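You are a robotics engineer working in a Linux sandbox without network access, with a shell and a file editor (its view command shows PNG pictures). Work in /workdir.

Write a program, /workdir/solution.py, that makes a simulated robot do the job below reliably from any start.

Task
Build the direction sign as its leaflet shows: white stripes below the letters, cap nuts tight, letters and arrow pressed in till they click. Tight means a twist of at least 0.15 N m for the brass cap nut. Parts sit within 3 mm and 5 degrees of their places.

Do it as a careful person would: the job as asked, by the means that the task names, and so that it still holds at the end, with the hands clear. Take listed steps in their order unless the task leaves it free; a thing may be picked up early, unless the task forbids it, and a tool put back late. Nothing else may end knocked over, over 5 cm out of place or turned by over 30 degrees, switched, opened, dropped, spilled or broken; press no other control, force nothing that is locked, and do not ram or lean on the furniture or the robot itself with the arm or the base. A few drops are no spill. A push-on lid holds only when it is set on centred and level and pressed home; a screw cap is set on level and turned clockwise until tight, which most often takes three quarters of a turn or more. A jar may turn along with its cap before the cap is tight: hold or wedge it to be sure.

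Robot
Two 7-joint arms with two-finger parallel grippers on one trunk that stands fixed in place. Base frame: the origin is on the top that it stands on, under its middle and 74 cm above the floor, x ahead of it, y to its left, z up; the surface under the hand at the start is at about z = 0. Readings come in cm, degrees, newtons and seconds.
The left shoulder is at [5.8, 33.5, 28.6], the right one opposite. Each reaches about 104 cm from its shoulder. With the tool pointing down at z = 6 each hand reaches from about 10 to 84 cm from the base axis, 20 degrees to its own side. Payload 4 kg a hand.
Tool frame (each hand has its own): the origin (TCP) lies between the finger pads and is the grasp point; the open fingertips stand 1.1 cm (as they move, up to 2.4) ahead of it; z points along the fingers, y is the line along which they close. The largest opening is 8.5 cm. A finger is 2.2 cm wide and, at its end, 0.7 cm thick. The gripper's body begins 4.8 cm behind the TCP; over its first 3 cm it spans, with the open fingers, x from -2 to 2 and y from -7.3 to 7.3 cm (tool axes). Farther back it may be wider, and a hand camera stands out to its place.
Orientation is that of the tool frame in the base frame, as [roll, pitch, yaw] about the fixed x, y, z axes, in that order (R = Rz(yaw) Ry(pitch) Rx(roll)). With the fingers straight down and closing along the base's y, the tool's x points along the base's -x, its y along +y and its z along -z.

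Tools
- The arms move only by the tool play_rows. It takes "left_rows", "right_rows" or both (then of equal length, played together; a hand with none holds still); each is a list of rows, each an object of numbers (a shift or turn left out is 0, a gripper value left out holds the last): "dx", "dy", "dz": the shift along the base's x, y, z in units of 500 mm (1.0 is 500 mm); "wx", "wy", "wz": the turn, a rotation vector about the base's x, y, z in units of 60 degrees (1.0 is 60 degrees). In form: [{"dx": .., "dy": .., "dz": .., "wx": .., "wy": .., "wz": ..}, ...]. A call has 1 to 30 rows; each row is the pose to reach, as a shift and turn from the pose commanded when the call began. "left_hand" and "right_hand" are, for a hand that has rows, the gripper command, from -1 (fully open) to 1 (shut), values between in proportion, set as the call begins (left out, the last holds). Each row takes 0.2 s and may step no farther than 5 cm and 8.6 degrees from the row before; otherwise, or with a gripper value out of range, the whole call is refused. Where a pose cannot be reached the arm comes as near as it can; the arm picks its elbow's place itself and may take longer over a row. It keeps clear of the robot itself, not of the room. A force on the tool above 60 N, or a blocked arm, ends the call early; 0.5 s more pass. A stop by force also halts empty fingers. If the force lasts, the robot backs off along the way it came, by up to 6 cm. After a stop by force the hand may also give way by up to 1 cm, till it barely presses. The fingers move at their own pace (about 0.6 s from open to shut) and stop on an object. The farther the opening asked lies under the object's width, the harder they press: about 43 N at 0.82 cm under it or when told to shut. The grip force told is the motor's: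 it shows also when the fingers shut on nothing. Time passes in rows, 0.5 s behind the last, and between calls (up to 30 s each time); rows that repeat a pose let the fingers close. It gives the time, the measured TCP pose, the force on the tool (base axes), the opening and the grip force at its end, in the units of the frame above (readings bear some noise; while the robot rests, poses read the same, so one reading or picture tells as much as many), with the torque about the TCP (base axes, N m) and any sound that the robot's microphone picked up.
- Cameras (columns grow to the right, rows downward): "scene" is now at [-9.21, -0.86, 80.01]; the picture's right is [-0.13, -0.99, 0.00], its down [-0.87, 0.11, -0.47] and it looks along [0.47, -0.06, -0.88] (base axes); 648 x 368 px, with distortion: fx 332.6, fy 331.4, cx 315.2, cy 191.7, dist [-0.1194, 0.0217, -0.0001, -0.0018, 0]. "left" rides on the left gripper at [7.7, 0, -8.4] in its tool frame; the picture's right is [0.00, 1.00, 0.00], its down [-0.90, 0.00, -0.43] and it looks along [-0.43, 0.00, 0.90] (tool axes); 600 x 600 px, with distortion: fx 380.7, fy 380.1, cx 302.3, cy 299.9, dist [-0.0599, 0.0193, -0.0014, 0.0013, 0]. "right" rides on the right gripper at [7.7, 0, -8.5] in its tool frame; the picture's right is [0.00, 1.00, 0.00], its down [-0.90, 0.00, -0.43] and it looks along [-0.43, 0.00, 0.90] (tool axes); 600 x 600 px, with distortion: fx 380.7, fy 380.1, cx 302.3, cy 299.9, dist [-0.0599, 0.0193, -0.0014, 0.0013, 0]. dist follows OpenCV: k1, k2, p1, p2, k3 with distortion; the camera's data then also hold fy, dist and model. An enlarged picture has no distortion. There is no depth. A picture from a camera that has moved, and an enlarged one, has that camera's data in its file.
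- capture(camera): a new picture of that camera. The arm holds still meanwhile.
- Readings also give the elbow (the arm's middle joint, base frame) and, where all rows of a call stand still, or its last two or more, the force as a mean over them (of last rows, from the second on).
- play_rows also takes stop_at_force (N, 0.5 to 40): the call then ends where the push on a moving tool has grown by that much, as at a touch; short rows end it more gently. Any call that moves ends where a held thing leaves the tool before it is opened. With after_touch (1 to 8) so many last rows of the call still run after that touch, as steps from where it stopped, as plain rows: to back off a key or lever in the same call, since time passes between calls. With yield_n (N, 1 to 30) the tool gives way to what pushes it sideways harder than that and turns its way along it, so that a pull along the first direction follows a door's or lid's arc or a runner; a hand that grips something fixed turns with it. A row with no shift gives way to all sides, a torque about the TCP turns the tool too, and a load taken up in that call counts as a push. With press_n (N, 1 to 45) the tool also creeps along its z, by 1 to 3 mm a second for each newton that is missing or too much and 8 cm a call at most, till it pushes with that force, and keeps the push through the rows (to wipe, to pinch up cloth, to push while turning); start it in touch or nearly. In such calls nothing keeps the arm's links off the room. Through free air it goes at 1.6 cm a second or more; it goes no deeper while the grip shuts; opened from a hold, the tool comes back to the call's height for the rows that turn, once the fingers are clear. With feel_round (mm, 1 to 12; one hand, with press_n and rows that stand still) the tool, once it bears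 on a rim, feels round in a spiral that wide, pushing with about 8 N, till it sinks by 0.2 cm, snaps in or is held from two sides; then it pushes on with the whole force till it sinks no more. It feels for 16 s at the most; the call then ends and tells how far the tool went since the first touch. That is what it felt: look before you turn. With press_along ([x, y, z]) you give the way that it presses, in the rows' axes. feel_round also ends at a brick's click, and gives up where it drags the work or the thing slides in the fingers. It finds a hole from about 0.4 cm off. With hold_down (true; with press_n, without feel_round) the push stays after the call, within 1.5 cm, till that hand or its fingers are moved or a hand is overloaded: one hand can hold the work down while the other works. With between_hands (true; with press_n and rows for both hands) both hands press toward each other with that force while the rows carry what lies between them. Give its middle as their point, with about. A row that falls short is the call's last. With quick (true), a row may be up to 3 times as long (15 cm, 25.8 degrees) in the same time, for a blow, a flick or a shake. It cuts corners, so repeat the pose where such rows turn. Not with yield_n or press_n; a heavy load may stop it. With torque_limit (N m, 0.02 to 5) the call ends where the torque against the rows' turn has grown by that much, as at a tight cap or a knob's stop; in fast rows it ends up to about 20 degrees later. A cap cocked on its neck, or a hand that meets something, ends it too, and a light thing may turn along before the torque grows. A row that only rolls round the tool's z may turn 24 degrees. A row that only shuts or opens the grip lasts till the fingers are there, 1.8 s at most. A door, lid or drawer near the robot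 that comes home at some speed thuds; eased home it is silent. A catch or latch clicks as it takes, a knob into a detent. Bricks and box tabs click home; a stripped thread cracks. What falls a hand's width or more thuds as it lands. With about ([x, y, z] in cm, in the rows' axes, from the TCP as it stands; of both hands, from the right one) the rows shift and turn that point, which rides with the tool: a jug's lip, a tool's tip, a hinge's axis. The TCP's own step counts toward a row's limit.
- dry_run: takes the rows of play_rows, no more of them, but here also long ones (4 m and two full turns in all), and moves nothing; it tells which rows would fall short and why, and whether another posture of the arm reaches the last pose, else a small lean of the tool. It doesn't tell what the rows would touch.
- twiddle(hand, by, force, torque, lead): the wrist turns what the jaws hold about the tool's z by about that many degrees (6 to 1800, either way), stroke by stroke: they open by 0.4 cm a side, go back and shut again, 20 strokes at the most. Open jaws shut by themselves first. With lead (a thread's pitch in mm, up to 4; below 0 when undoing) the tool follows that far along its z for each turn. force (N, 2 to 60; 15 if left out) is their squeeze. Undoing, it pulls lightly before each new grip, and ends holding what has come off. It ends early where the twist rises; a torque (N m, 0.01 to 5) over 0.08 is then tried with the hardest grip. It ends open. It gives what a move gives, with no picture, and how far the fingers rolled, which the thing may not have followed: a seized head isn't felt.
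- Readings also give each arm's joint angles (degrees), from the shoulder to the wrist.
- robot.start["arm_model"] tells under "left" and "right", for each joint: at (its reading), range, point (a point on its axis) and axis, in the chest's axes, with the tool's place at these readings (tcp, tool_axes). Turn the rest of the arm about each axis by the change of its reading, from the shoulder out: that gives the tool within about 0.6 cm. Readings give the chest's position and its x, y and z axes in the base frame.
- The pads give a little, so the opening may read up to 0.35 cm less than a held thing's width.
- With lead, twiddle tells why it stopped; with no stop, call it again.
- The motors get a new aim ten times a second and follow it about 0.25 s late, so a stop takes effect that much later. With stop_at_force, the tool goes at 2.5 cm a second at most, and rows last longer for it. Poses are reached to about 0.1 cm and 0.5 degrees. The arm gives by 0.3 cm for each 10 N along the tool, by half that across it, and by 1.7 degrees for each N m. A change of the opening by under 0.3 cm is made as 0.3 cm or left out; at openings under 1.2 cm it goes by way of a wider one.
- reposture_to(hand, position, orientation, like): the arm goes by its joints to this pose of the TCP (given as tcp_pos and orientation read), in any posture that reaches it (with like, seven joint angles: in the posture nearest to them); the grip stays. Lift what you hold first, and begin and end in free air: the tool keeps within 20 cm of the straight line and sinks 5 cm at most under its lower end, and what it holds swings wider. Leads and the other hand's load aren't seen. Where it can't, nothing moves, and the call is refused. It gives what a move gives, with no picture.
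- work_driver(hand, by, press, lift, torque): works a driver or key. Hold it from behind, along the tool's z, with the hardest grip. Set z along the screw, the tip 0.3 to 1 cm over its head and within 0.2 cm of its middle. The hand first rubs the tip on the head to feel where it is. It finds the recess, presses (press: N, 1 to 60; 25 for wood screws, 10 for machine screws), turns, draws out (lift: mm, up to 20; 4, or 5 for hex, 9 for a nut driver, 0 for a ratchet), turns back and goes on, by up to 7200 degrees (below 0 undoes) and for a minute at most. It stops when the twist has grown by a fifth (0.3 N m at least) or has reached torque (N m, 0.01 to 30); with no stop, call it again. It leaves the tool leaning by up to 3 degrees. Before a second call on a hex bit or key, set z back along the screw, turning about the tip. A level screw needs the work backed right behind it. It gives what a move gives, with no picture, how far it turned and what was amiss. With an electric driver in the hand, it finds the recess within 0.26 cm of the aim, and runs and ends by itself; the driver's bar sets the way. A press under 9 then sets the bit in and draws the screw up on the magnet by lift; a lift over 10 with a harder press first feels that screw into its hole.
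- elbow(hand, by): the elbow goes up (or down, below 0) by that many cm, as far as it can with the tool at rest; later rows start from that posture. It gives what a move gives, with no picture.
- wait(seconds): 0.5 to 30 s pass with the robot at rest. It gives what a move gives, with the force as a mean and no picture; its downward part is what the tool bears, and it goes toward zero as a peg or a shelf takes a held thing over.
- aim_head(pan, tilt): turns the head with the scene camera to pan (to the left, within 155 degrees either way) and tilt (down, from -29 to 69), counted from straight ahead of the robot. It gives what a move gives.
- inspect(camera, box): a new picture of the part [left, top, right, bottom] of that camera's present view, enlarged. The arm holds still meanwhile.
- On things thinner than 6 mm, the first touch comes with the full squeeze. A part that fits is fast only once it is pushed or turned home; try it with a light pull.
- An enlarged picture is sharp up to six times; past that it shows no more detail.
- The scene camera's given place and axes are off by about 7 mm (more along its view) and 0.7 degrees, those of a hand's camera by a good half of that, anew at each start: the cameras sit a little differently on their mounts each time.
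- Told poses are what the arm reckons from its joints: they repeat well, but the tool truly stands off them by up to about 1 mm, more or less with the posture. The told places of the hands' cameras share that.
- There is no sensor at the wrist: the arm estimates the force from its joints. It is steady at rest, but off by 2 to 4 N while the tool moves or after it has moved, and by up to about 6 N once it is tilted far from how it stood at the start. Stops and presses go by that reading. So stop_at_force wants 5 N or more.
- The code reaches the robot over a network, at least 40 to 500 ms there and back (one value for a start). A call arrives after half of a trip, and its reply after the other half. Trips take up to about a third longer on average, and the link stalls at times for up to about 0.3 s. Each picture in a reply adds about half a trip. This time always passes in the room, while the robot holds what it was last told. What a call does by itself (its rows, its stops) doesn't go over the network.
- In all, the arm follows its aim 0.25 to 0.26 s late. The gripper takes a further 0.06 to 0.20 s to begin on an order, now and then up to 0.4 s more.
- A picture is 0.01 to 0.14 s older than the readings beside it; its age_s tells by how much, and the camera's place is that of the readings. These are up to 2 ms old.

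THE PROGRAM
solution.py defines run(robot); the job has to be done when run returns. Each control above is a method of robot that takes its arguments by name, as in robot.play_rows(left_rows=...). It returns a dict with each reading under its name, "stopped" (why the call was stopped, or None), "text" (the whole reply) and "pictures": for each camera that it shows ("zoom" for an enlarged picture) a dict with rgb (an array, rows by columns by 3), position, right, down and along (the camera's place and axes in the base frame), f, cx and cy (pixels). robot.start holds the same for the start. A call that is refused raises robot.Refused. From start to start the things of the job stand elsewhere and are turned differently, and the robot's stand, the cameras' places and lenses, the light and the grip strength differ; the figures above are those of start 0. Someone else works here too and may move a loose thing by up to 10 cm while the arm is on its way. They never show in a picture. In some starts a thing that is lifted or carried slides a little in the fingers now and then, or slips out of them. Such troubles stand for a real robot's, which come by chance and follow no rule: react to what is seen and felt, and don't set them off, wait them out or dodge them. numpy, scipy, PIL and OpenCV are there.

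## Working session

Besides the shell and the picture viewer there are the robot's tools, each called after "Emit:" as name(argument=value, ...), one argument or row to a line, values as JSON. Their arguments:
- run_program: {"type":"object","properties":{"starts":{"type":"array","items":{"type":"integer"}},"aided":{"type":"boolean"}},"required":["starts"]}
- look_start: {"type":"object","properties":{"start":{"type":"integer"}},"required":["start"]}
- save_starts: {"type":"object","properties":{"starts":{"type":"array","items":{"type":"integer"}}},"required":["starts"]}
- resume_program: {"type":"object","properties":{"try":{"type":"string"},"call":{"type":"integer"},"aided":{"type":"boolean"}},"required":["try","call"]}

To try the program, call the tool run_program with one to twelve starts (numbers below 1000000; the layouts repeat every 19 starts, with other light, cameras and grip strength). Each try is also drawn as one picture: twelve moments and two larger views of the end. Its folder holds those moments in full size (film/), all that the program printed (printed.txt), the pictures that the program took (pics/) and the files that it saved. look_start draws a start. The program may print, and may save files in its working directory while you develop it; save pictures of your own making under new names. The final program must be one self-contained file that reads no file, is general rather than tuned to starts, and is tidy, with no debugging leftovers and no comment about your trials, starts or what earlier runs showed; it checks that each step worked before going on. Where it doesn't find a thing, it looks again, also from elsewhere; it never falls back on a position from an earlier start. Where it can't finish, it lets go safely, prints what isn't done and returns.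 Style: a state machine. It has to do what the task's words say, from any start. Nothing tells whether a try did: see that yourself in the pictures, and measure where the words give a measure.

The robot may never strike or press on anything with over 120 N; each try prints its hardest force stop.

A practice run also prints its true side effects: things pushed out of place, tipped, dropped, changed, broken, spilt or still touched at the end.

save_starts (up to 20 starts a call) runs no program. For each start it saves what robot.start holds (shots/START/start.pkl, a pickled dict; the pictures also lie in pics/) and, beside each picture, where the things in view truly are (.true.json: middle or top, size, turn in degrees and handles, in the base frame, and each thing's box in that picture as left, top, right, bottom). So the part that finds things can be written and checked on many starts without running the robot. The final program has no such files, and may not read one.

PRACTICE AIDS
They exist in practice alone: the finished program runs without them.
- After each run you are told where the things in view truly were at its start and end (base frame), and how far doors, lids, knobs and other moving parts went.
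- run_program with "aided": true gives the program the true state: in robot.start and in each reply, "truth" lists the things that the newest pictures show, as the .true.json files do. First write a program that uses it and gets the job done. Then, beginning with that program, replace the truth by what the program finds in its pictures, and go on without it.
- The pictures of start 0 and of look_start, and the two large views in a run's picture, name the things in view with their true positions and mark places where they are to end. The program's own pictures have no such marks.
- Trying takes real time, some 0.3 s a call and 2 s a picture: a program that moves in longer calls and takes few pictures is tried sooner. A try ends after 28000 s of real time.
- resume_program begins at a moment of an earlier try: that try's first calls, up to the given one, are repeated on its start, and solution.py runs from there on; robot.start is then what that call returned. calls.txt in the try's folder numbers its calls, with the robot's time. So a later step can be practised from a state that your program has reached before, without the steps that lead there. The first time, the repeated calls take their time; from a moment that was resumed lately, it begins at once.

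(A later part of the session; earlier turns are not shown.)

```bash
cd /workdir; cat src/55_grasps.py src/60_finding.py src/62_small.py
```

```text
# ---------------------------------------------------------------- choosing a grasp

FINGER_PLAY = 0.8           # the fingers open this much wider than the part
FINGER_MARGIN = 0.12        # and keep this far from other things
HOVER = 4.0                 # the hand comes in from this far
MOST_TILT = 51.0
FIRST_STROKE = 135          # a nut is turned by so much before it is let go for the first time
DETOUR = 3.0                # what it costs to put a part down on the way
DEPTHS = np.arange(-2.5, 0.95, 0.05)
OFFSETS = np.arange(-2, 3) * 0.275


class Pinch:
    """Two opposite faces of a part that the fingers can hold, from the given angles round their normal."""

    def __init__(self, shape, origin, width, angles, rotation=np.eye(4), offsets=(0,), cost=0.0):
        self.frame = shift(*origin) @ rotation @ spin(y=180)
        self.width, self.angles, self.offsets, self.cost = width, angles, offsets, cost
        x, z = (values.ravel() for values in np.meshgrid(np.arange(-2.45, 2.5, 0.1), np.arange(-1.45, 1.5, 0.1)))
        self.faces = [np.c_[x, z][shape.gap(apply(self.frame, np.c_[x, np.full(len(x), side * (width / 2 - 0.05)), z])) < 0.01]
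                      for side in (-1, 1)]
        self.best = self.area(0, 0, DEPTHS[-1])

    def area(self, angle, offset, depth):
        """How much of the smaller face the pads cover."""
        cosine, sine = math.cos(math.radians(angle)), math.sin(math.radians(angle))
        return min(np.sum((np.abs(x * cosine - z * sine - offset) < FINGER_WIDTH / 2) & (x * sine + z * cosine < depth))
                   for x, z in (face.T for face in self.faces))

    def depths(self, frame, angle, gap):
        """For each of the offsets, how far past the faces' middle the fingertips may go."""
        x = np.arange(-6, 7) * 0.275
        outer = FINGER_PLAY / 2 + FINGER_THICKNESS + 0.25 * np.maximum(-DEPTHS, 0)
        y = np.array([-1, 1])[:, None, None] * (self.width / 2 + np.array([0, 0.5, 1])[:, None] * outer)
        points = np.stack(np.broadcast_arrays(x[:, None, None], y.reshape(6, -1), DEPTHS), axis=-1)
        blocked = (gap(apply(frame @ self.frame @ spin(y=angle), points)) < FINGER_MARGIN).any(axis=1)
        limits = np.where(blocked.any(axis=1), DEPTHS[blocked.argmax(axis=1)] - 0.05, DEPTHS[-1])
        return {offset: limits[np.abs(x - offset) < FINGER_WIDTH / 2 + 0.01].min() for offset in self.offsets}


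class Grasp:
    def __init__(self, pinch, angle, offset, depth, flipped):
        self.pinch, self.angle, self.offset, self.depth, self.flipped = pinch, angle, offset, depth, flipped
        self.width = pinch.width
        self.tool = (pinch.frame @ spin(y=angle) @ shift(x=offset, z=depth - finger_reach(pinch.width))
                     @ spin(z=180 * flipped))
        self.quality = min(1.0, pinch.area(angle, offset, depth) / pinch.best)


def pinches_of(kind):
    shape = SHAPES[kind]
    slight, any_way = (0, 12, -12, 24, -24), (0, 15, -15, 30, -30, 45, -45, 90, -90, 135, -135, 180)
    if kind == "barrel":
        return [Pinch(shape, (0, 0, 0.9), 1.88, any_way[:7], offsets=OFFSETS)]
    if kind == "nut":
        return [Pinch(shape, (0, 0, 0.6), NUT_WIDTH, any_way, offsets=OFFSETS)]
    if kind == "I":
        return [Pinch(shape, (0, 0, 0.6), 4.2, any_way + (40, -40, 50, -50), offsets=OFFSETS),
                Pinch(shape, (0, 0, 0.6), 1.2, slight, spin(z=90), cost=1.0),
                Pinch(shape, (0, 0, 0.6), 1.2, (0, 180), spin(y=90) @ spin(z=90), cost=1.0)]
    if kind == "arrow":
        return [Pinch(shape, (-1.2, 0, 0.6), 1.2, slight)]
    if kind in LETTERS:
        return [Pinch(shape, (0.3 * (kind == "C"), 0, 0.6), 4.2, slight)]
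    return [Pinch(shape, (along, 0, 0.3), 5.8, slight, cost=abs(along) / 3) for along in (0, 3, -3, 6, -6)]


PINCHES = {kind: pinches_of(kind) for kind in (*LETTERS, *ROW_ACROSS, *ROUND)}


class Transfer:
    """One hand takes a part from one pose to another; the poses are the ones that the grasp refers to."""

    def __init__(self, hand, grasp, start, goal, cost):
        self.hand, self.grasp, self.start, self.goal, self.cost = hand, grasp, start, goal, cost


class Planner:
    """Finds transfers for a part. What it works out for one pose is kept for the next search."""

    def __init__(self, body, bench, part, hidden):
        self.body, self.bench, self.part = body, bench, part
        self.hidden = hidden        # points of the table that no picture has shown
        self.known = {}

    def gap(self, points):
        return self.bench.gap(points, self.part)

    def remembered(self, key, work_out):
            self.known[key] = work_out()

    def hand_fits(self, hand, tool, roll):
        """The arm's posture at a tool pose and its cost, if the hand is clear of the things there
        and can roll on by so much."""
        if self.body.arms[hand].span(tool) is None:
            return None, math.inf
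        gaps = self.gap(apply(tool, HAND_SPHERES[:-2, :3])) - HAND_SPHERES[:-2, 3]
        if gaps.min() < 0.2:
            return None, math.inf
        posture, cost = self.body.reach(hand, [tool @ shift(z=-HOVER), shift(z=HOVER + 2) @ tool]
                                        + [tool @ spin(z=angle) for angle in range(0, roll + 1, 45)])
        return posture, cost + max(0.0, 1.5 - gaps.min())

    def options(self, frames, pinch, angle):
        """The poses in which a pinch can be had from an angle, with the tool's tilt and the depths."""
        found = []
        for frame in frames:
            tilt = angle_between((frame @ pinch.frame @ spin(y=angle))[:3, 2], -UP)
            if tilt < MOST_TILT:
                key = (frame.round(3).tobytes(), id(pinch), angle)
                found.append((frame, tilt, self.remembered(key, lambda: pinch.depths(frame, angle, self.gap)), key))
        return found

    def transfer(self, starts, goals, straight=False, leeway=0.0, limit=math.inf, least=0.25):
        """The best transfer between any of the poses that costs less than the limit. The fingers may
        go so much leeway deeper than there is room for at the goal."""
        best = None
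        ways = [(pinch.cost + abs(angle) / 60, pinch, angle) for pinch in PINCHES[self.part.kind]
                for angle in pinch.angles if not (straight and angle)]
        for base, pinch, angle in sorted(ways, key=lambda way: way[0]):
            if base >= limit:
                break
            places = self.options(goals, pinch, angle)
            picks = self.options(starts, pinch, angle) if places else []
            pairs = []
            for pick in picks:
                for place in places:
                    depths = [(offset, round(min(pick[2][offset], place[2][offset] + leeway), 2)) for offset in pinch.offsets]
                    grasps = [self.remembered((id(pinch), angle, *depth), lambda: [Grasp(pinch, angle, *depth, flipped) for flipped in (0, 1)])
                              for depth in depths if not (straight and depth[0])]
                    both = max(grasps, key=lambda pair: pair[0].quality - 0.1 * abs(pair[0].offset))
                    if both[0].quality >= least:
                        cost = base + 6 * (1 - both[0].quality) ** 2 + (pick[1] + place[1]) / 40
                        pairs += [(cost, grasp, pick, place) for grasp in both]
            for cost, grasp, pick, place in sorted(pairs, key=lambda pair: pair[0]):
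                if cost >= limit:
                    break
                for hand in HANDS:
                    ends = []
                    for (frame, _, _, key), roll in ((pick, 0), (place, FIRST_STROKE * straight)):
                        ends.append(self.remembered((hand, grasp.flipped, key), lambda: self.hand_fits(hand, frame @ grasp.tool, roll)))
                        if ends[-1][0] is None:
                            break
                    else:
                        total = cost + ends[0][1] + ends[1][1] + np.abs(ends[0][0] - ends[1][0]).max() / 300
                        if total < limit:
                            best, limit = Transfer(hand, grasp, pick[0], place[0], total), total
        return best

    def resting_poses(self):
        """How the part can be put down on the way, with its middle over the origin."""
        kind = self.part.kind
        if kind == "I":
            return [shift(z=0.6) @ spin(y=90) @ shift(z=-0.6)]
        if kind == "nut":
            return [np.eye(4), shift(z=NUT_WIDTH / 2) @ spin(y=90) @ shift(z=-0.6)]
        return [shift(z=PIN_LENGTH if kind in LETTERS else 0)]

    def free_spots(self):
        """Places on the table with room round them, the ones that both hands reach best first."""
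        x, y = (values.ravel() for values in np.meshgrid(np.arange(14, 58, 2.0), np.arange(-50, 51, 2.0)))
        spots = np.c_[x, y, np.zeros(len(x))]
        ring = np.pad(circle(1, corners=12), ((0, 0), (0, 1)))
        radius = min(self.part.shape.radius, 3.2) + 1.8
        round_about = spots[:, None] + np.concatenate([ring * radius, ring * radius / 2, [(0, 0, 0)]]) + (0, 0, 0.7)
        free = (self.gap(round_about).min(axis=1) > 0.69) & (self.body.room.gap(spots + (0, 0, 12)) > 6)
        free &= self.body.room.on_table(spots, 8)
        free &= (np.linalg.norm(spots[:, None, :2] - self.hidden[:, :2], axis=2) > 3).all(axis=1)
        awkward = sum(np.abs(np.linalg.norm(spots[:, :2] - arm.shoulder[:2], axis=1) - 45) ** 2 for arm in self.body.arms.values())
        chosen = []
        for spot in spots[free][np.argsort(awkward[free])]:
            if all(np.linalg.norm(spot - other) > 7 for other in chosen):
                chosen.append(spot)
        return chosen[:14]

    def by_way_of_table(self, starts, goals, straight, leeway, limit):
        """The first of two transfers that get the part to its goal by way of a spot on the table."""
        best = None
        for spot in self.free_spots():
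            for rest in self.resting_poses():
                for yaw in range(0, 360, 30) if self.part.kind not in ROUND or rest[2, 2] < 0.5 else (0,):
                    frame = pose(spot) @ spin(z=yaw) @ rest
                    if self.gap(apply(shift(z=0.3) @ frame, self.part.shape.edges[:, :3])).min() < 0.25:
                        continue
                    between = equivalents(self.part.kind, frame)
                    second = self.transfer(between, goals, straight, leeway, limit)
                    first = second and self.transfer(starts, between, limit=limit - second.cost, least=0.15)
                    if first:
                        best, limit = first, first.cost + second.cost
                        best.cost = limit
            if best:
                break
        return best

    def plan(self, goals, straight=False, leeway=0.0):
        """The next transfer, and whether it ends at one of the goals."""
        starts = equivalents(self.part.kind, self.part.frame)
        goals = [frame for goal in goals for frame in equivalents(self.part.kind, goal)]
        direct = self.transfer(starts, goals, straight, leeway)
        if direct is None or direct.cost > DETOUR + 3:
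            detour = self.by_way_of_table(starts, goals, straight, leeway, direct.cost - DETOUR if direct else math.inf)
            if detour:
                return detour, False
        if direct is None:
            raise Trouble(f"there is no way to take the {self.part.kind} to its place")
        return direct, True

# ---------------------------------------------------------------- finding the large things

def likeness(kind, bluer, greener, brighter):
    """From 0 to 1, how much colours, taken relative to the table's, look like a kind of thing."""
    if kind == "green":
        return ramp(greener, 0.15, 0.4) * ramp(greener - bluer, -0.25, -0.05)
    if kind == "blue":
        return ramp(bluer, 0.5, 0.8) * ramp(bluer - greener, 0.25, 0.45)
    if kind == "board":
        return ramp(greener, -0.08, -0.18)
    if kind == "nut":
        return ramp(bluer, -0.4, -0.7) * ramp(greener - 0.3 * bluer, -0.1, -0.02)
    grey = ramp(bluer, 0.04, 0.12) * ramp(bluer, 0.65, 0.5) * ramp(greener, 0.35, 0.25)
    return grey * ramp(brighter, -0.1, -0.4) if kind == "plate" else grey


def best_patch(plan, evidence, length, width, yaws):
    """The rectangle that stands out most from the rim round it, and by how much, up to 1."""
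    signed = ((2 * evidence - 1) * plan.visible).astype(np.float32)
    half = math.ceil((math.hypot(length, width) / 2 + 2.5) * plan.scale)
    offsets = np.stack(np.meshgrid(*[np.arange(-half, half + 1) / plan.scale] * 2), axis=-1)
    best = (-1.0, None)
    for yaw in yaws:
        gaps = box_gap(offsets @ turn((0, 0, yaw))[:2, :2], (-length / 2, -width / 2), (length / 2, width / 2))
        inside = ramp(gaps * plan.scale, 0.5, -0.5)
        rim = (gaps < 1.5) - inside
        kernel = (inside / inside.sum() - rim / rim.sum()) / 2
        _, score, _, pixel = cv2.minMaxLoc(cv2.filter2D(signed, -1, kernel, borderType=cv2.BORDER_CONSTANT))
        if score > best[0]:
            best = (score, pose(plan.places(pixel) * (1, 1, 0)) @ spin(z=yaw))
    return best


def table_cells(plan, room):
    """Cells that most likely show the bare table."""
    cells = plan.visible & (room.on_table(plan.cells) if room.table else box_gap(plan.cells, (0, -40, -9), (50, 40, 9)) < 0)
    if cells.sum() < 50:
        return cells
    bluer, greener, brighter = plan.colours
    cells &= (greener > -0.2) & (greener < 0.15) & (brighter > np.percentile(brighter[cells], 80) - 0.7)
    counts, bins = np.histogram(bluer[cells], np.arange(-0.8, 0.3, 0.02))
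    return cells & (np.abs(bluer - bins[np.convolve(counts, (1, 2, 3, 2, 1), "same").argmax()]) < 0.08)


def find_large(kind, picture, room, low, high, bearing=()):
    """The pose of the board, the plate or a slat that lies between two corners, or None.
    It may bear things of other kinds."""
    shape, slat = SHAPES[kind], kind in ROW_ACROSS
    plan = Plan(picture, low, high, REST_TOP * slat + shape.top, 2.5)
    table = table_cells(plan, room)
    if not table.any():
        return None
    evidence = np.max([likeness(name, *plan.unlike(table)) for name in (kind, *bearing)], axis=0)
    yaws = (0,) if kind == "board" else range(-180, 0, 3)
    score, frame = best_patch(plan, evidence, *(shape.high - shape.low)[:2], yaws)
    DEBUG("large", kind, round(score, 2))
    if score < 0.5:
        return None
    ways = [shift(z=REST_TOP * slat) @ frame @ spin(z=yaw) for yaw in (0, 180)[:1 + slat]]
    found, share = max((fit(shape, way, [picture], LEVEL, (0.4, 0.3, 0.2, 0.1, 0.05)) for way in ways), key=lambda way: way[1])
    if slat and share < 0.6:        # it may have left its rests and lie at any height and slant
        for way, level in itertools.product(ways, (0, 1.5, 3, 4.5)):
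            ray = way[:3, 3] - picture.eye
            other, better = fit(shape, pose(ray * (level - REST_TOP) / ray[2]) @ way, [picture], (3, 3, 1, 5, 5, 5),
                                (0.8, 0.6, 0.4, 0.3, 0.2, 0.1, 0.05))
            if better > share + 0.1:
                found, share = other, better - 0.1
    DEBUG("large fit", kind, found[:3, 3].round(1), round(heading(found)), round(angle_between(found[:3, 2], UP), 1), round(share, 2))
    return found


def find_leaflet(picture, room):
    """The frame in the middle of the leaflet's foot, or None."""
    low, high = room.table
    plan = Plan(picture, (15, low[1]), high, 0.0, 2.5)
    bluer, greener, brighter = plan.unlike(table_cells(plan, room))
    paper = ramp(bluer, 0.03, 0.09) * ramp(bluer, 0.45, 0.35) * ramp(brighter, -0.6, -0.35)
    signed = ((2 * paper - 1) * plan.visible).astype(np.float32)
    offsets = np.stack(np.meshgrid(*[np.arange(-62, 63) / plan.scale] * 2), axis=-1)
    best = (0.4, None)
    for yaw in np.arange(-30, 30.1, 1.5):
        x, y = np.moveaxis(offsets @ turn((0, 0, yaw))[:2, :2], -1, 0)
        sheet = (x > 0) & (x < 2.5) & (np.abs(y) < LEAFLET_WIDTH / 2)
        rim = (x > -1.5) & (x < 2.5) & (np.abs(y) < LEAFLET_WIDTH / 2 + 2) & ~sheet
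        kernel = (sheet / sheet.sum() - rim / rim.sum()) / 2
        _, score, _, pixel = cv2.minMaxLoc(cv2.filter2D(signed, -1, kernel, borderType=cv2.BORDER_CONSTANT))
        if score > best[0]:
            best = (score, pose(plan.places(pixel)) @ spin(z=yaw))
    DEBUG("leaflet", round(best[0], 2))
    return best[1]

# ---------------------------------------------------------------- finding the small parts

def lying_poses(kind):
    """The ways that a part can lie, with its middle over the origin: the usual, the leaning and the rare ones."""
    shape = SHAPES[kind]

    def resting(down):
        axis = np.cross(down, -UP) if abs(down[2]) < 0.9999 else np.array([0, 1.0, 0])
        frame = spin(*unit(axis) * angle_between(down, -UP)) @ shift(*-shape.middle)
        return shift(z=-apply(frame, shape.corners)[:, 2].min()) @ frame

    if kind in ROUND:
        return [resting(-UP)], [], [resting(np.array([1.0, 0, 0]))]
    hull, weight = ConvexHull(shape.corners).equations, shape.filling.mean(axis=0)
    downs = [-UP]
    for plane in hull:
        foot = weight - (plane[:3] @ weight + plane[3]) * plane[:3]
        if (hull[:, :3] @ foot + hull[:, 3]).max() < 0.005 and all(angle_between(plane[:3], down) > 8 for down in downs):
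            downs.append(plane[:3])
    usual = [abs(down[0]) > 0.9 if kind == "I" else down[2] < -0.9 for down in downs]
    upright = np.array([1.0, 0, 0]) if kind == "I" else -UP
    leaning = [turn(upright * lean) @ turn((0, 27, 0)) @ upright for lean in range(0, 360, 45)]
    return ([resting(down) for down, often in zip(downs, usual) if often], [resting(down) for down in leaning],
            [resting(down) for down, often in zip(downs, usual) if not often])


LYING = {kind: lying_poses(kind) for kind in KIT}


def brought_down(part, frame, eye, bench):
    """The pose moved along the line of sight until the part rests on the table or on a thing."""
    ray = unit(apply(frame, part.shape.middle) - eye)
    points = apply(frame, part.shape.edges[:, :3])
    steps = np.arange(-6, 3, 0.1)
    gaps = bench.gap(points + steps[:, None, None] * ray, part, 0.5).min(axis=1)
    touching = np.flatnonzero(gaps < 0)
    if not len(touching) or touching[0] == 0:
        return frame
    k = touching[0]
    return pose(ray * np.interp(0, gaps[[k, k - 1]], steps[[k, k - 1]])) @ frame


class Spotter:
    """Looks for small parts in one picture."""

    def __init__(self, picture, bench, room, low, high):
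        self.picture, self.bench = picture, bench
        self.plan = plan = Plan(picture, low, high, 1.0, 8)
        self.open = plan.visible & room.on_table(plan.cells, -2)
        table = table_cells(plan, room)
        if table.sum() < 200:
            self.open[:] = False
            table = ~self.open
        colours = plan.unlike(table)
        dark = ~plan.clear_of([(part.shape, part.frame) for part in bench.loose if part.kind in ROW_ACROSS] + bench.sign()[:1], 0.3)
        white = likeness("white", *colours) * np.where(dark, ramp(colours[2], -0.35, -0.1), 1)
        brass = cv2.morphologyEx(likeness("nut", *colours), cv2.MORPH_CLOSE, np.ones((9, 9)))
        self.evidence = {"white": white.astype(np.float32), "brass": brass.astype(np.float32)}
        for part in bench.loose + bench.fitted() + bench.studs():
            if part.kind in ROW_ACROSS:
                self.explain(SHAPES["stripe"], part.frame)
            else:
                self.explain(part.shape, part.frame)

    def outline(self, shape, frame):
        """The cells that a part covers, as a small mask and the place of its corner."""
        pixels = np.round(self.plan.pixels(apply(frame, shape.skin))).astype(int)
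        corner = pixels.min(axis=0) - 1
        mask = np.zeros(pixels.max(axis=0)[::-1] - corner[::-1] + 2, np.uint8)
        mask[pixels[:, 1] - corner[1], pixels[:, 0] - corner[0]] = 1
        return cv2.morphologyEx(mask, cv2.MORPH_CLOSE, np.ones((3, 3)), borderValue=0), corner

    def cells(self, shape, frame):
        mask, corner = self.outline(shape, frame)
        return cv2.warpAffine(mask, np.float32([(1, 0, corner[0]), (0, 1, corner[1])]), self.open.shape[::-1])

    def explain(self, shape, frame):
        covered = cv2.dilate(self.cells(shape, frame), np.ones((7, 7))) > 0
        for evidence in self.evidence.values():
            evidence[covered] = np.minimum(evidence[covered], 0.45)

    def blobs(self):
        """Middles and colours of the patches that nothing explains and that show as a whole, the largest first."""
        found = []
        closed = cv2.dilate((~self.open).astype(np.uint8), np.ones((7, 7)), borderValue=1) > 0
        for colour, evidence in self.evidence.items():
            mask = cv2.morphologyEx(((evidence > 0.5) & self.open).astype(np.uint8), cv2.MORPH_OPEN, np.ones((4, 4)))
            count, labels, stats, middles = cv2.connectedComponentsWithStats(mask)
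            for k in range(1, count):
                area = stats[k, cv2.CC_STAT_AREA] / self.plan.scale ** 2
                if 1.2 < area < 70 and not closed[labels == k].any():
                    found.append((area, colour, stats[k, :4], self.plan.places(middles[k])))
        return sorted(found, key=lambda blob: -blob[0])

    def guesses(self, kinds, colour, box, middle, rarity):
        """Poses whose outlines match a patch, the best first."""
        left, top = np.maximum(box[:2] - 14, 0)
        window = 2 * self.evidence[colour][top:box[1] + box[3] + 14, left:box[0] + box[2] + 14] - 1
        window = cv2.copyMakeBorder(window, *[24] * 4, cv2.BORDER_CONSTANT, value=-1)
        found = []
        for kind in kinds:
            for way in LYING[kind][rarity]:
                for yaw in (0,) if kind in ROUND and not rarity else range(0, 360, 12):
                    frame = pose(middle * (1, 1, 0)) @ spin(z=yaw) @ way
                    mask, corner = self.outline(SHAPES[kind], frame)
                    if mask.shape[0] <= window.shape[0] and mask.shape[1] <= window.shape[1]:
                        _, score, _, pixel = cv2.minMaxLoc(cv2.matchTemplate(window, mask.astype(np.float32), cv2.TM_CCORR))
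                        moved = (np.array(pixel) + (left - 24, top - 24) - corner) / self.plan.scale
                        found.append((score, kind, shift(*moved) @ frame))
        chosen = []
        for score, kind, frame in sorted(found, key=lambda guess: -guess[0]):
            alike = [other for name, other in chosen if name == kind]
            if len(alike) < 3 and not any(np.linalg.norm(twist_between(other, same)[3:]) < 30
                                          for other in alike for same in equivalents(kind, frame)):
                chosen.append((kind, frame))
                if len(chosen) == 5:
                    break
        return chosen

    def judge(self, part, colour, area):
        """Fits a part to the picture; returns how well it explains a patch of this area, from 0 to 1."""
        freedom = (1, 1, 0.3, 2, 2, 0.1) if part.kind in ROUND else (1, 1, 0.3, 15, 15, 30)
        frame = brought_down(part, part.frame, self.picture.eye, self.bench)
        frame, _ = fit(part.shape, frame, [self.picture], freedom, (0.2, 0.13, 0.08, 0.05, 0.03))
        part.frame = brought_down(part, frame, self.picture.eye, self.bench)
        edges = support(part.shape, frame, [self.picture])
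        filled = self.evidence[colour][(self.cells(part.shape, frame) > 0) & self.open]
        DEBUG("   judge", part.kind, part.middle.round(1), round(heading(frame)), round(angle_between(frame[:3, 2], UP)), round(edges, 2), filled.mean().round(2), np.sum(filled > .5) / 64, level=2)
        full = min(1.0, filled.sum() / max(len(filled), 1) / (0.9 if part.kind in LETTERS else 0.7))
        if edges < (0.3 if part.kind == "barrel" else 0.45) or full < 0.6:
            return 0.0
        return edges * full ** 2 * min(1.0, np.sum(filled > 0.5) / self.plan.scale ** 2 / area)

    def parts(self, kinds):
        """The parts of these kinds that the picture shows, apart from the ones explained before."""
        found, hopeless = [], []
        while True:
            blobs = [blob for blob in self.blobs() if not any(np.array_equal(blob[2], box) for box in hopeless)]
            if not blobs:
                return found
            area, colour, box, middle = blobs[0]
            wanted = [kind for kind in kinds if (kind == "nut") == (colour == "brass")]
            DEBUG("  blob", colour, middle.round(1), round(area, 1), level=2)
            best, worth = None, 0.22
            for rarity, weight in enumerate((1, 0.95, 0.7)):
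                for kind, frame in self.guesses(wanted, colour, box, middle, rarity):
                    part = Part(kind, frame)
                    part.worth = weight * self.judge(part, colour, area)
                    if part.worth > worth:
                        best, worth = part, part.worth
                    if worth > 0.85:
                        break
                if worth > 0.55:
                    break
            DEBUG("  ->", best and best.kind, round(worth, 2), level=2)
            if best:
                found.append(best)
                self.explain(best.shape, best.frame)
            else:
                hopeless.append(box)
```

```bash
cd /workdir; cat src/70_eyes.py src/75_watching.py
```

```text
# ---------------------------------------------------------------- looking

# The furniture, from the middle of the wooden board that is screwed to the table.
TABLE_CORNERS = ((-42.1, -93.5), (38.2, 32.0))
RESTS = {"green": (0.9, -62.0), "blue": (0.9, -71.0)}
HEAD_AIMS = ((-10, 66), (-25, 60), (10, 60), (-10, 50))


class Eyes:
    """Keeps the bench and the room up to date from pictures."""

    def __init__(self, body, bench):
        self.body, self.bench, self.room = body, bench, body.room
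        self.grid = self.unseen = None

    def wide_views(self):
        """Pictures from the head with the arms out of the way, one aim after the other."""
        for hand in HANDS:
            self.body.park(hand)
        for pan, tilt in HEAD_AIMS:
            self.body.aim_head(pan, tilt)
            yield self.body.picture("scene")

    def find_room(self):
        first = self.body.covered(copy.copy(self.body.cameras["scene"].first))
        for picture in itertools.chain([first], self.wide_views()):
            board = find_large("board", picture, Room(), (-5, -90), (80, 80))
            if board is not None:
                self.set_board(board)
                self.room.leaflet = find_leaflet(picture, self.room)
                if self.room.leaflet is not None:
                    return
        raise Trouble("the wooden board and the leaflet were not found")

    def set_board(self, frame):
        self.room.table = tuple(frame[:2, 3] + corner for corner in TABLE_CORNERS)
        self.bench.fixtures = [Part("board", frame)] + [
            Part("rest", shift(*frame[:2, 3]) @ shift(x + along, y)) for x, y in RESTS.values() for along in (-10.3, 10.3)]

    def find_plate(self):
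        slats = [part.kind for part in self.bench.built if part.kind in ROW_ACROSS]
        for picture in self.wide_views():
            frame = find_large("plate", picture, self.room, *self.room.table, slats)
            if frame is not None:
                self.set_plate(frame)
                return
        raise Trouble("the backplate was not found")

    def set_plate(self, frame):
        """The plate looks the same both ways round: it keeps the way that it had, or is read from the robot's side."""
        way = self.bench.plate.frame[:3, 0] if self.bench.plate else (0.2, -1, 0)
        level = shift(*frame[:2, 3]) @ spin(z=heading(frame))
        self.bench.plate = Part("plate", level if level[:3, 0] @ way > 0 else level @ spin(z=180))

    def set_slat(self, colour, picture, low, high):
        frame = find_large(colour, picture, self.room, low, high)
        if frame is not None:
            self.bench.loose = [part for part in self.bench.loose if part.kind != colour] + [Part(colour, frame)]
        return frame is not None

    def hand_view(self, hand, point, away, yaws, tilts, then=()):
        """Goes to the first of the viewpoints that the hand reaches with ease, and takes a picture."""
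        options = []
        for yaw, tilt in itertools.product(yaws, tilts):
            tool = self.body.viewpoint(hand, point, away, yaw, tilt)
            posture, cost = self.body.reach(hand, [tool, *then], TRAVEL_FLOOR)
            if posture is not None and self.body.foreseen(hand, tool, posture).shows(point[None], grow=2).all():
                options.append((cost + 0.05 * len(options), tool))
                if cost < 1:
                    break
        if not options:
            return False
        self.body.travel(hand, min(options, key=lambda option: option[0])[1], then)
        return True

    def calibrate(self, hand, kind):
        """Finds the hand camera's true place from views of a large thing from several sides; returns its pose."""
        camera = self.body.cameras[hand]
        middle = self.bench.fixtures[0].middle + ((*RESTS[kind], 0) if kind in RESTS else 0)
        outward = math.degrees(math.atan2(*(middle - self.body.arms[hand].shoulder)[1::-1]))
        for _ in range(3):
            pictures = []
            for yaw, tilt, away in ((0, 13, 40), (60, -8, 26), (125, 24, 27), (10, 34, 24), (-55, -8, 28), (-120, 20, 25)):
                yaws, tilts = outward + yaw * np.array([1, 0.8, 0.6, 0.4]), (tilt, (tilt + 13) / 2, 13)
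                if self.hand_view(hand, middle, away, yaws, tilts):
                    pictures.append(self.body.picture(hand))
            frame = find_large(kind, pictures[0], self.room, middle[:2] - 32, middle[:2] + 32) if pictures else None
            if frame is None:
                continue
            camera.correction = np.eye(4)
            frame, = adjust([(SHAPES[kind], frame, np.array((3, 3, 0.15, 0.2, 0.2, 5)))], pictures,
                            (0.5, 0.4, 0.3, 0.2, 0.13, 0.08, 0.05, 0.04, 0.03), camera)
            shares = [support(SHAPES[kind], frame, [picture]) for picture in pictures]
            DEBUG("calibrated", hand, twist_between(np.eye(4), camera.correction), frame[:3, 3], np.round(shares, 2))
            if len(pictures) >= 4 and min(shares) > 0.4:
                return frame
            middle = apply(frame, SHAPES[kind].middle)
        raise Trouble(f"the {hand} camera could not be calibrated")

    def tiles(self):
        """Enlarged pictures from the head that cover the table."""
        wide = next(self.wide_views())
        pixels = wide.project(self.grid)
        size = np.array(wide.rgb.shape[1::-1])
        pixels = pixels[wide.shows(self.grid)]
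        low, high, tile = np.maximum(pixels.min(axis=0) - 8, 0), np.minimum(pixels.max(axis=0) + 8, size), size // 3
        counts = np.ceil((high - low - 32) / (tile - 32)).astype(int)
        corners = itertools.product(*(np.linspace(low[k], high[k] - tile[k], counts[k]) for k in (0, 1)))
        return [self.body.picture("scene", (*corner, *(corner + tile))) for corner in map(np.array, corners)
                if (box_gap(pixels, corner + 10, corner + tile - 10) < 0).any()]

    def set_up(self):
        """Finds the room, calibrates the cameras and finds the parts."""
        self.find_room()
        self.set_board(self.calibrate("left", "board"))
        slat = Part("green", self.calibrate("right", "green"))
        x, y = np.meshgrid(*(np.arange(low + 2, high - 1, 2.0) for low, high in zip(*self.room.table)))
        grid = np.c_[x.ravel(), y.ravel(), np.ones(x.size)]
        near = np.min([np.linalg.norm(grid[:, :2] - arm.shoulder[:2], axis=1) for arm in self.body.arms.values()], axis=0)
        self.grid = grid[(near < 80) & (near > 5) & (np.linalg.norm(grid[:, :2], axis=1) > 5) & (self.room.gap(grid) > -1)]
        tiles = self.tiles()
        adjust([(part.shape, part.frame, np.full(6, 0.01)) for part in (self.bench.fixtures[0], slat)], tiles,
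               (0.7, 0.5, 0.3, 0.2, 0.13, 0.08), self.body.cameras["scene"])
        DEBUG("head", twist_between(np.eye(4), self.body.cameras["scene"].correction))
        self.bench.loose = [slat]
        self.survey(tiles)

    def survey(self, tiles=None):
        """Looks over the whole table from the head."""
        self.find_plate()
        wide = next(self.wide_views())
        wide.cover = []
        leaflet = find_leaflet(wide, self.room)
        self.room.leaflet = self.room.leaflet if leaflet is None else leaflet
        for colour in ROW_ACROSS:
            if not any(part.kind == colour for part in self.bench.built):
                self.set_slat(colour, self.body.covered(wide), *self.room.table)
        self.unseen = np.ones(len(self.grid), bool)
        done = []
        for picture in tiles or self.tiles():
            done += self.update(picture, keep=done)

    def update(self, picture, middle=None, radius=40.0, keep=()):
        """Finds the small parts anew that a picture shows in full, round a point; returns them."""
        shown = self.grid[picture.shows(self.grid)]
        if middle is not None:
            shown = shown[np.abs(shown - middle)[:, :2].max(axis=1) < radius]
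        if len(shown) < 4:
            return []
        low, high = shown[:, :2].min(axis=0) - 3, shown[:, :2].max(axis=0) + 3
        ring = np.pad(circle(1, corners=10), ((0, 0), (0, 1)))

        def in_view(points, margin):
            round_about = (points[:, None] + margin * ring).reshape(-1, 3)
            clear = picture.shows(round_about, grow=0.5) & (box_gap(round_about[:, :2], low, high) < 0)
            return clear.reshape(len(points), -1).all(axis=1)

        self.bench.loose = [part for part in self.bench.loose if part.kind not in KIT or part in keep
                            or not in_view(part.middle[None], part.shape.radius + 0.8)[0]]
        found = Spotter(picture, self.bench, self.room, low, high).parts(self.bench.wanted())
        self.bench.loose += found
        self.unseen &= ~in_view(self.grid, 3.0)
        DEBUG("seen", picture.camera.name, *[(part.kind, part.middle.round(1).tolist(), round(part.worth, 2)) for part in found])
        return found

    def hunt(self, kind):
        """The loose parts of a kind. If none is known, looks where no picture has shown the table, then over the
        whole table from the head, and at last everywhere from close by."""
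        if not self.search(kind):
            self.survey()
            if not self.search(kind):
                self.unseen[:] = True
                self.search(kind)
        return self.bench.of_kind(kind)

    def search(self, kind):
        """Looks with the hand cameras at the unseen places until a part of the kind is found."""
        for _ in range(40):
            if self.bench.of_kind(kind) or not self.unseen.any():
                break
            cells = self.grid[self.unseen]
            weights = np.exp(-0.5 * (np.linalg.norm(cells - self.bench.plate.middle, axis=1) / 30) ** 2)
            crowd = np.exp(-0.5 * np.sum((cells[:, None] - cells) ** 2, axis=2) / 3 ** 2) @ weights
            target = cells[crowd.argmax()]
            options = []
            for hand, yaw, tilt in itertools.product(HANDS, range(0, 360, 45), (13, -15, 35)):
                tool = self.body.viewpoint(hand, target, 32, yaw, tilt)
                posture, cost = self.body.reach(hand, [tool], TRAVEL_FLOOR)
                if posture is not None:
                    shown = self.body.foreseen(hand, tool, posture).shows(cells, grow=2.5)
                    shown &= np.linalg.norm(cells - target, axis=1) < 20
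                    cost += np.abs(posture - self.body.posture(hand)).max() / 100
                    options += [(weights[shown].sum() / (6 + cost), hand, tool)] * bool(shown[crowd.argmax()])
            if options:
                _, hand, tool = max(options, key=lambda option: option[0])
                self.body.travel(hand, tool)
                picture = self.body.picture(hand)
                for colour in ROW_ACROSS:
                    if not any(part.kind == colour for part in self.bench.built + self.bench.loose):
                        self.set_slat(colour, picture, target[:2] - 35, target[:2] + 35)
                self.update(picture, target, 26, keep=list(self.bench.loose))
            self.unseen &= np.linalg.norm(self.grid - target, axis=1) > 4
        return self.bench.of_kind(kind)

# ---------------------------------------------------------------- looking at the work

IN_SEAT = (0.06, 0.06, 0.005, 0.02, 0.02, 0.2)         # the play of a part in its seat


class Watcher:
    """Finds single parts and the sign exactly, with the hand cameras."""

    def __init__(self, eyes):
        self.eyes, self.body, self.bench = eyes, eyes.body, eyes.bench

    def view_from_above(self, point, away, hand, yaw):
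        """Brings a camera over a point, that of the given hand if it can; returns the hand."""
        for hand in (hand, HANDS[hand == "left"]):
            if self.eyes.hand_view(hand, point, away, yaw + np.array([0, 30, -30, 60, -60, 90, -90, 135, -135, 180]), (20, 5, 35, -15)):
                return hand
        raise Trouble("no camera gets a view of the place")

    def find_again(self, part, hand, yaw):
        """Looks at a loose part and its neighbours anew; returns the part, or None, and the picture."""
        self.bench.loose = [other for other in self.bench.loose if other is not part]
        slat = part.kind in ROW_ACROSS
        for away, radius in ((42, 32),) if slat else ((24, 9), (36, 17)):
            hand = self.view_from_above(part.middle, away, hand, yaw)
            picture = self.body.view_of(hand, part.middle, radius)
            if slat:
                self.eyes.set_slat(part.kind, picture, part.middle[:2] - radius, part.middle[:2] + radius)
            else:
                self.eyes.update(picture, part.middle, radius)
            found = [other for other in self.bench.of_kind(part.kind) if np.linalg.norm(other.middle - part.middle) < radius]
            if found:
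                again = min(found, key=lambda other: np.linalg.norm(other.middle - part.middle))
                again.failures = part.failures
                return again, picture
        return None, None

    def refine(self, hand, part, frame, earlier):
        """The pose of a loose part from an earlier picture and a new one, or None if it has moved."""
        close = self.body.view_of(hand, part.middle, part.shape.radius + 1.2)
        cover = self.bench.things(part)
        freedom = (0.5, 0.5, 0.2, 1, 1, 0.1) if part.kind in ROUND else (0.5, 0.5, 0.3, 8, 8, 8)
        if part.kind in ROW_ACROSS:
            freedom = (0.5, 0.5, 0.1, 0.3, 0.3, 2)
        found, _ = fit(part.shape, frame, [earlier, close], freedom, COARSE_TO_FINE[1:], cover)
        shares = [support(part.shape, found, [picture], cover) for picture in (earlier, close)]
        DEBUG("refined", part.kind, apply(found, part.shape.middle), twist_between(frame, found).round(2), np.round(shares, 2))
        DEBUG_PIC("refine", close, [(part.shape, found)], cover)
        return found if min(shares) > 0.3 else None

    def in_hand(self, hand, part, held, picture):
        """How a part lies in the fingers, in the tool frame, or None. It may have slid or swung between them."""
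        tool, shape = self.body.tool(hand), part.shape
        pinched = np.abs(held[1, :3]) > 0.7
        freedom = np.r_[np.where(pinched, 0.05, 0.5), np.where(pinched, 6, 0.5)]
        found, share = fit(shape, tool @ held, [picture], freedom, COARSE_TO_FINE[2:])
        if share < 0.8 or distance(found, tool @ held) > 0.05:
            best = merit(shape, found, [picture])
            best += 0.08 * abs(best)
            pivot = shift(z=finger_reach(self.body.opening(hand)) - 0.5)
            for x, z, angle in itertools.product((0, -0.45, 0.45), (0, 0.35, 0.7, -0.35), (0, -12, 12)):
                guess = tool @ shift(x, 0, z) @ pivot @ spin(y=angle) @ inverse(pivot) @ held
                other = fit(shape, guess, [picture], freedom, COARSE_TO_FINE[1:])
                worth = merit(shape, other[0], [picture])
                if worth > best:
                    (found, share), best = other, worth
        DEBUG("in hand", part.kind, twist_between(tool @ held, found).round(3), round(share, 2), "opening", self.body.opening(hand))
        DEBUG_PIC("hand", picture, [(shape, found)])
        return inverse(tool) @ found if share > 0.5 else None

    def locate_sign(self, pictures, reaches=COARSE_TO_FINE):
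        """Fits the plate with what is built on it to the pictures; tells whether they bear that out."""
        bench, sign = self.bench, self.bench.whole_sign()
        cover = [(part.shape, part.frame) for part in bench.fixtures + bench.loose]
        guess = shift(*bench.plate.frame[:2, 3]) @ spin(z=heading(bench.plate.frame))
        frame, share = fit(sign, guess, pictures, LEVEL, reaches, cover)
        firm = firm_support(sign, frame, pictures, cover)
        DEBUG("plate", frame[:3, 3], round(heading(frame), 2), twist_between(bench.plate.frame, frame).round(3), round(share, 2), round(firm, 2))
        DEBUG_PIC("plate", pictures[-1], [(sign, frame)], cover)
        if firm > 0.35:
            bench.plate.frame = frame
        return firm > 0.35

    def find_sign(self, hand):
        """Finds the sign from above; if it has been moved, from the head first. Returns the hand that looked."""
        for _ in range(2):
            hand = self.view_from_above(self.bench.plate.middle, 34, hand, yaw_of(self.body.tool(hand)))
            picture = self.body.picture(hand)
            if self.locate_sign([picture], (0.8, 0.6, 0.4) + COARSE_TO_FINE):
                return hand, picture
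            self.eyes.find_plate()
        raise Trouble("the sign does not look as it should")

    def locate_seat(self, kind, seat, pictures):
        """The pose of a seat, from the stud or the slat that forms it."""
        goal = self.bench.plate.frame @ seat
        if kind in ROW_ACROSS:
            return goal
        name, base = ("stud", shift(*seat[:2, 3])) if kind in ROUND else (LETTERS[kind][0], seats(LETTERS[kind][0])[0])
        cover = [(part.shape, part.frame) for part in self.bench.fitted() if part.kind != name]
        guess = self.bench.plate.frame @ base
        found, share = fit(SHAPES[name], guess, pictures, IN_SEAT, COARSE_TO_FINE[3:], cover)
        DEBUG("seat", name, twist_between(guess, found).round(3), round(share, 2))
        DEBUG_PIC("seat", pictures[-1], [(SHAPES[name], found)], cover)
        return found @ inverse(guess) @ goal

    def seated(self, hand, kind, seat):
        """How high a part stands above its seat, or None if the hand camera does not show it in place."""
        bench, shape = self.bench, SHAPES[kind]
        frame = bench.plate.frame @ seat
        picture = self.body.view_of(hand, apply(frame, shape.middle), shape.radius + 3)
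        sign, cover = bench.whole_sign(), [(shape, frame), (shape, frame @ shift(z=0.5))]
        plate, share = fit(sign, bench.plate.frame, [picture], (0.2, 0.2, 0.005, 0.01, 0.01, 0.2), cover=cover)
        if share > 0.35:
            bench.plate.frame = plate
        frame = bench.plate.frame @ seat
        tilt, cover = 3 if kind in LETTERS else 0.3, [(sign, bench.plate.frame)]
        fits = [fit(shape, frame @ shift(z=height), [picture], (0.03, 0.03, 0.5, tilt, tilt, 0.5), COARSE_TO_FINE[1:], cover)
                for height in (0, 0.3, 0.6)]
        found, share = max(fits, key=lambda way: merit(shape, way[0], [picture], cover))
        off = inverse(frame) @ found
        DEBUG("seated", kind, twist_between(frame, found).round(3), round(share, 2), bench.plate.frame[:3, 3], round(heading(bench.plate.frame), 2))
        DEBUG_PIC("seated", picture, [(shape, found), (sign, bench.plate.frame)], cover)
        return off[2, 3] if share > 0.5 and in_place(kind, off) else None

    def shows_built(self, picture, part):
        """Whether a picture of the whole sign bears out a part that has been built in."""
        frame = self.bench.plate.frame @ part.frame
        cover = [(other.shape, other.frame) for other in self.bench.fitted() if distance(other.frame, frame) > 0.1]
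        found, share = fit(part.shape, frame, [picture], (0.05, 0.05, 0.02, 0.3, 0.3, 0.5), COARSE_TO_FINE[2:], cover)
        DEBUG("review", part.kind, twist_between(frame, found).round(2), round(share, 2))
        return share > 0.5 and distance(found, frame) < 0.25
```

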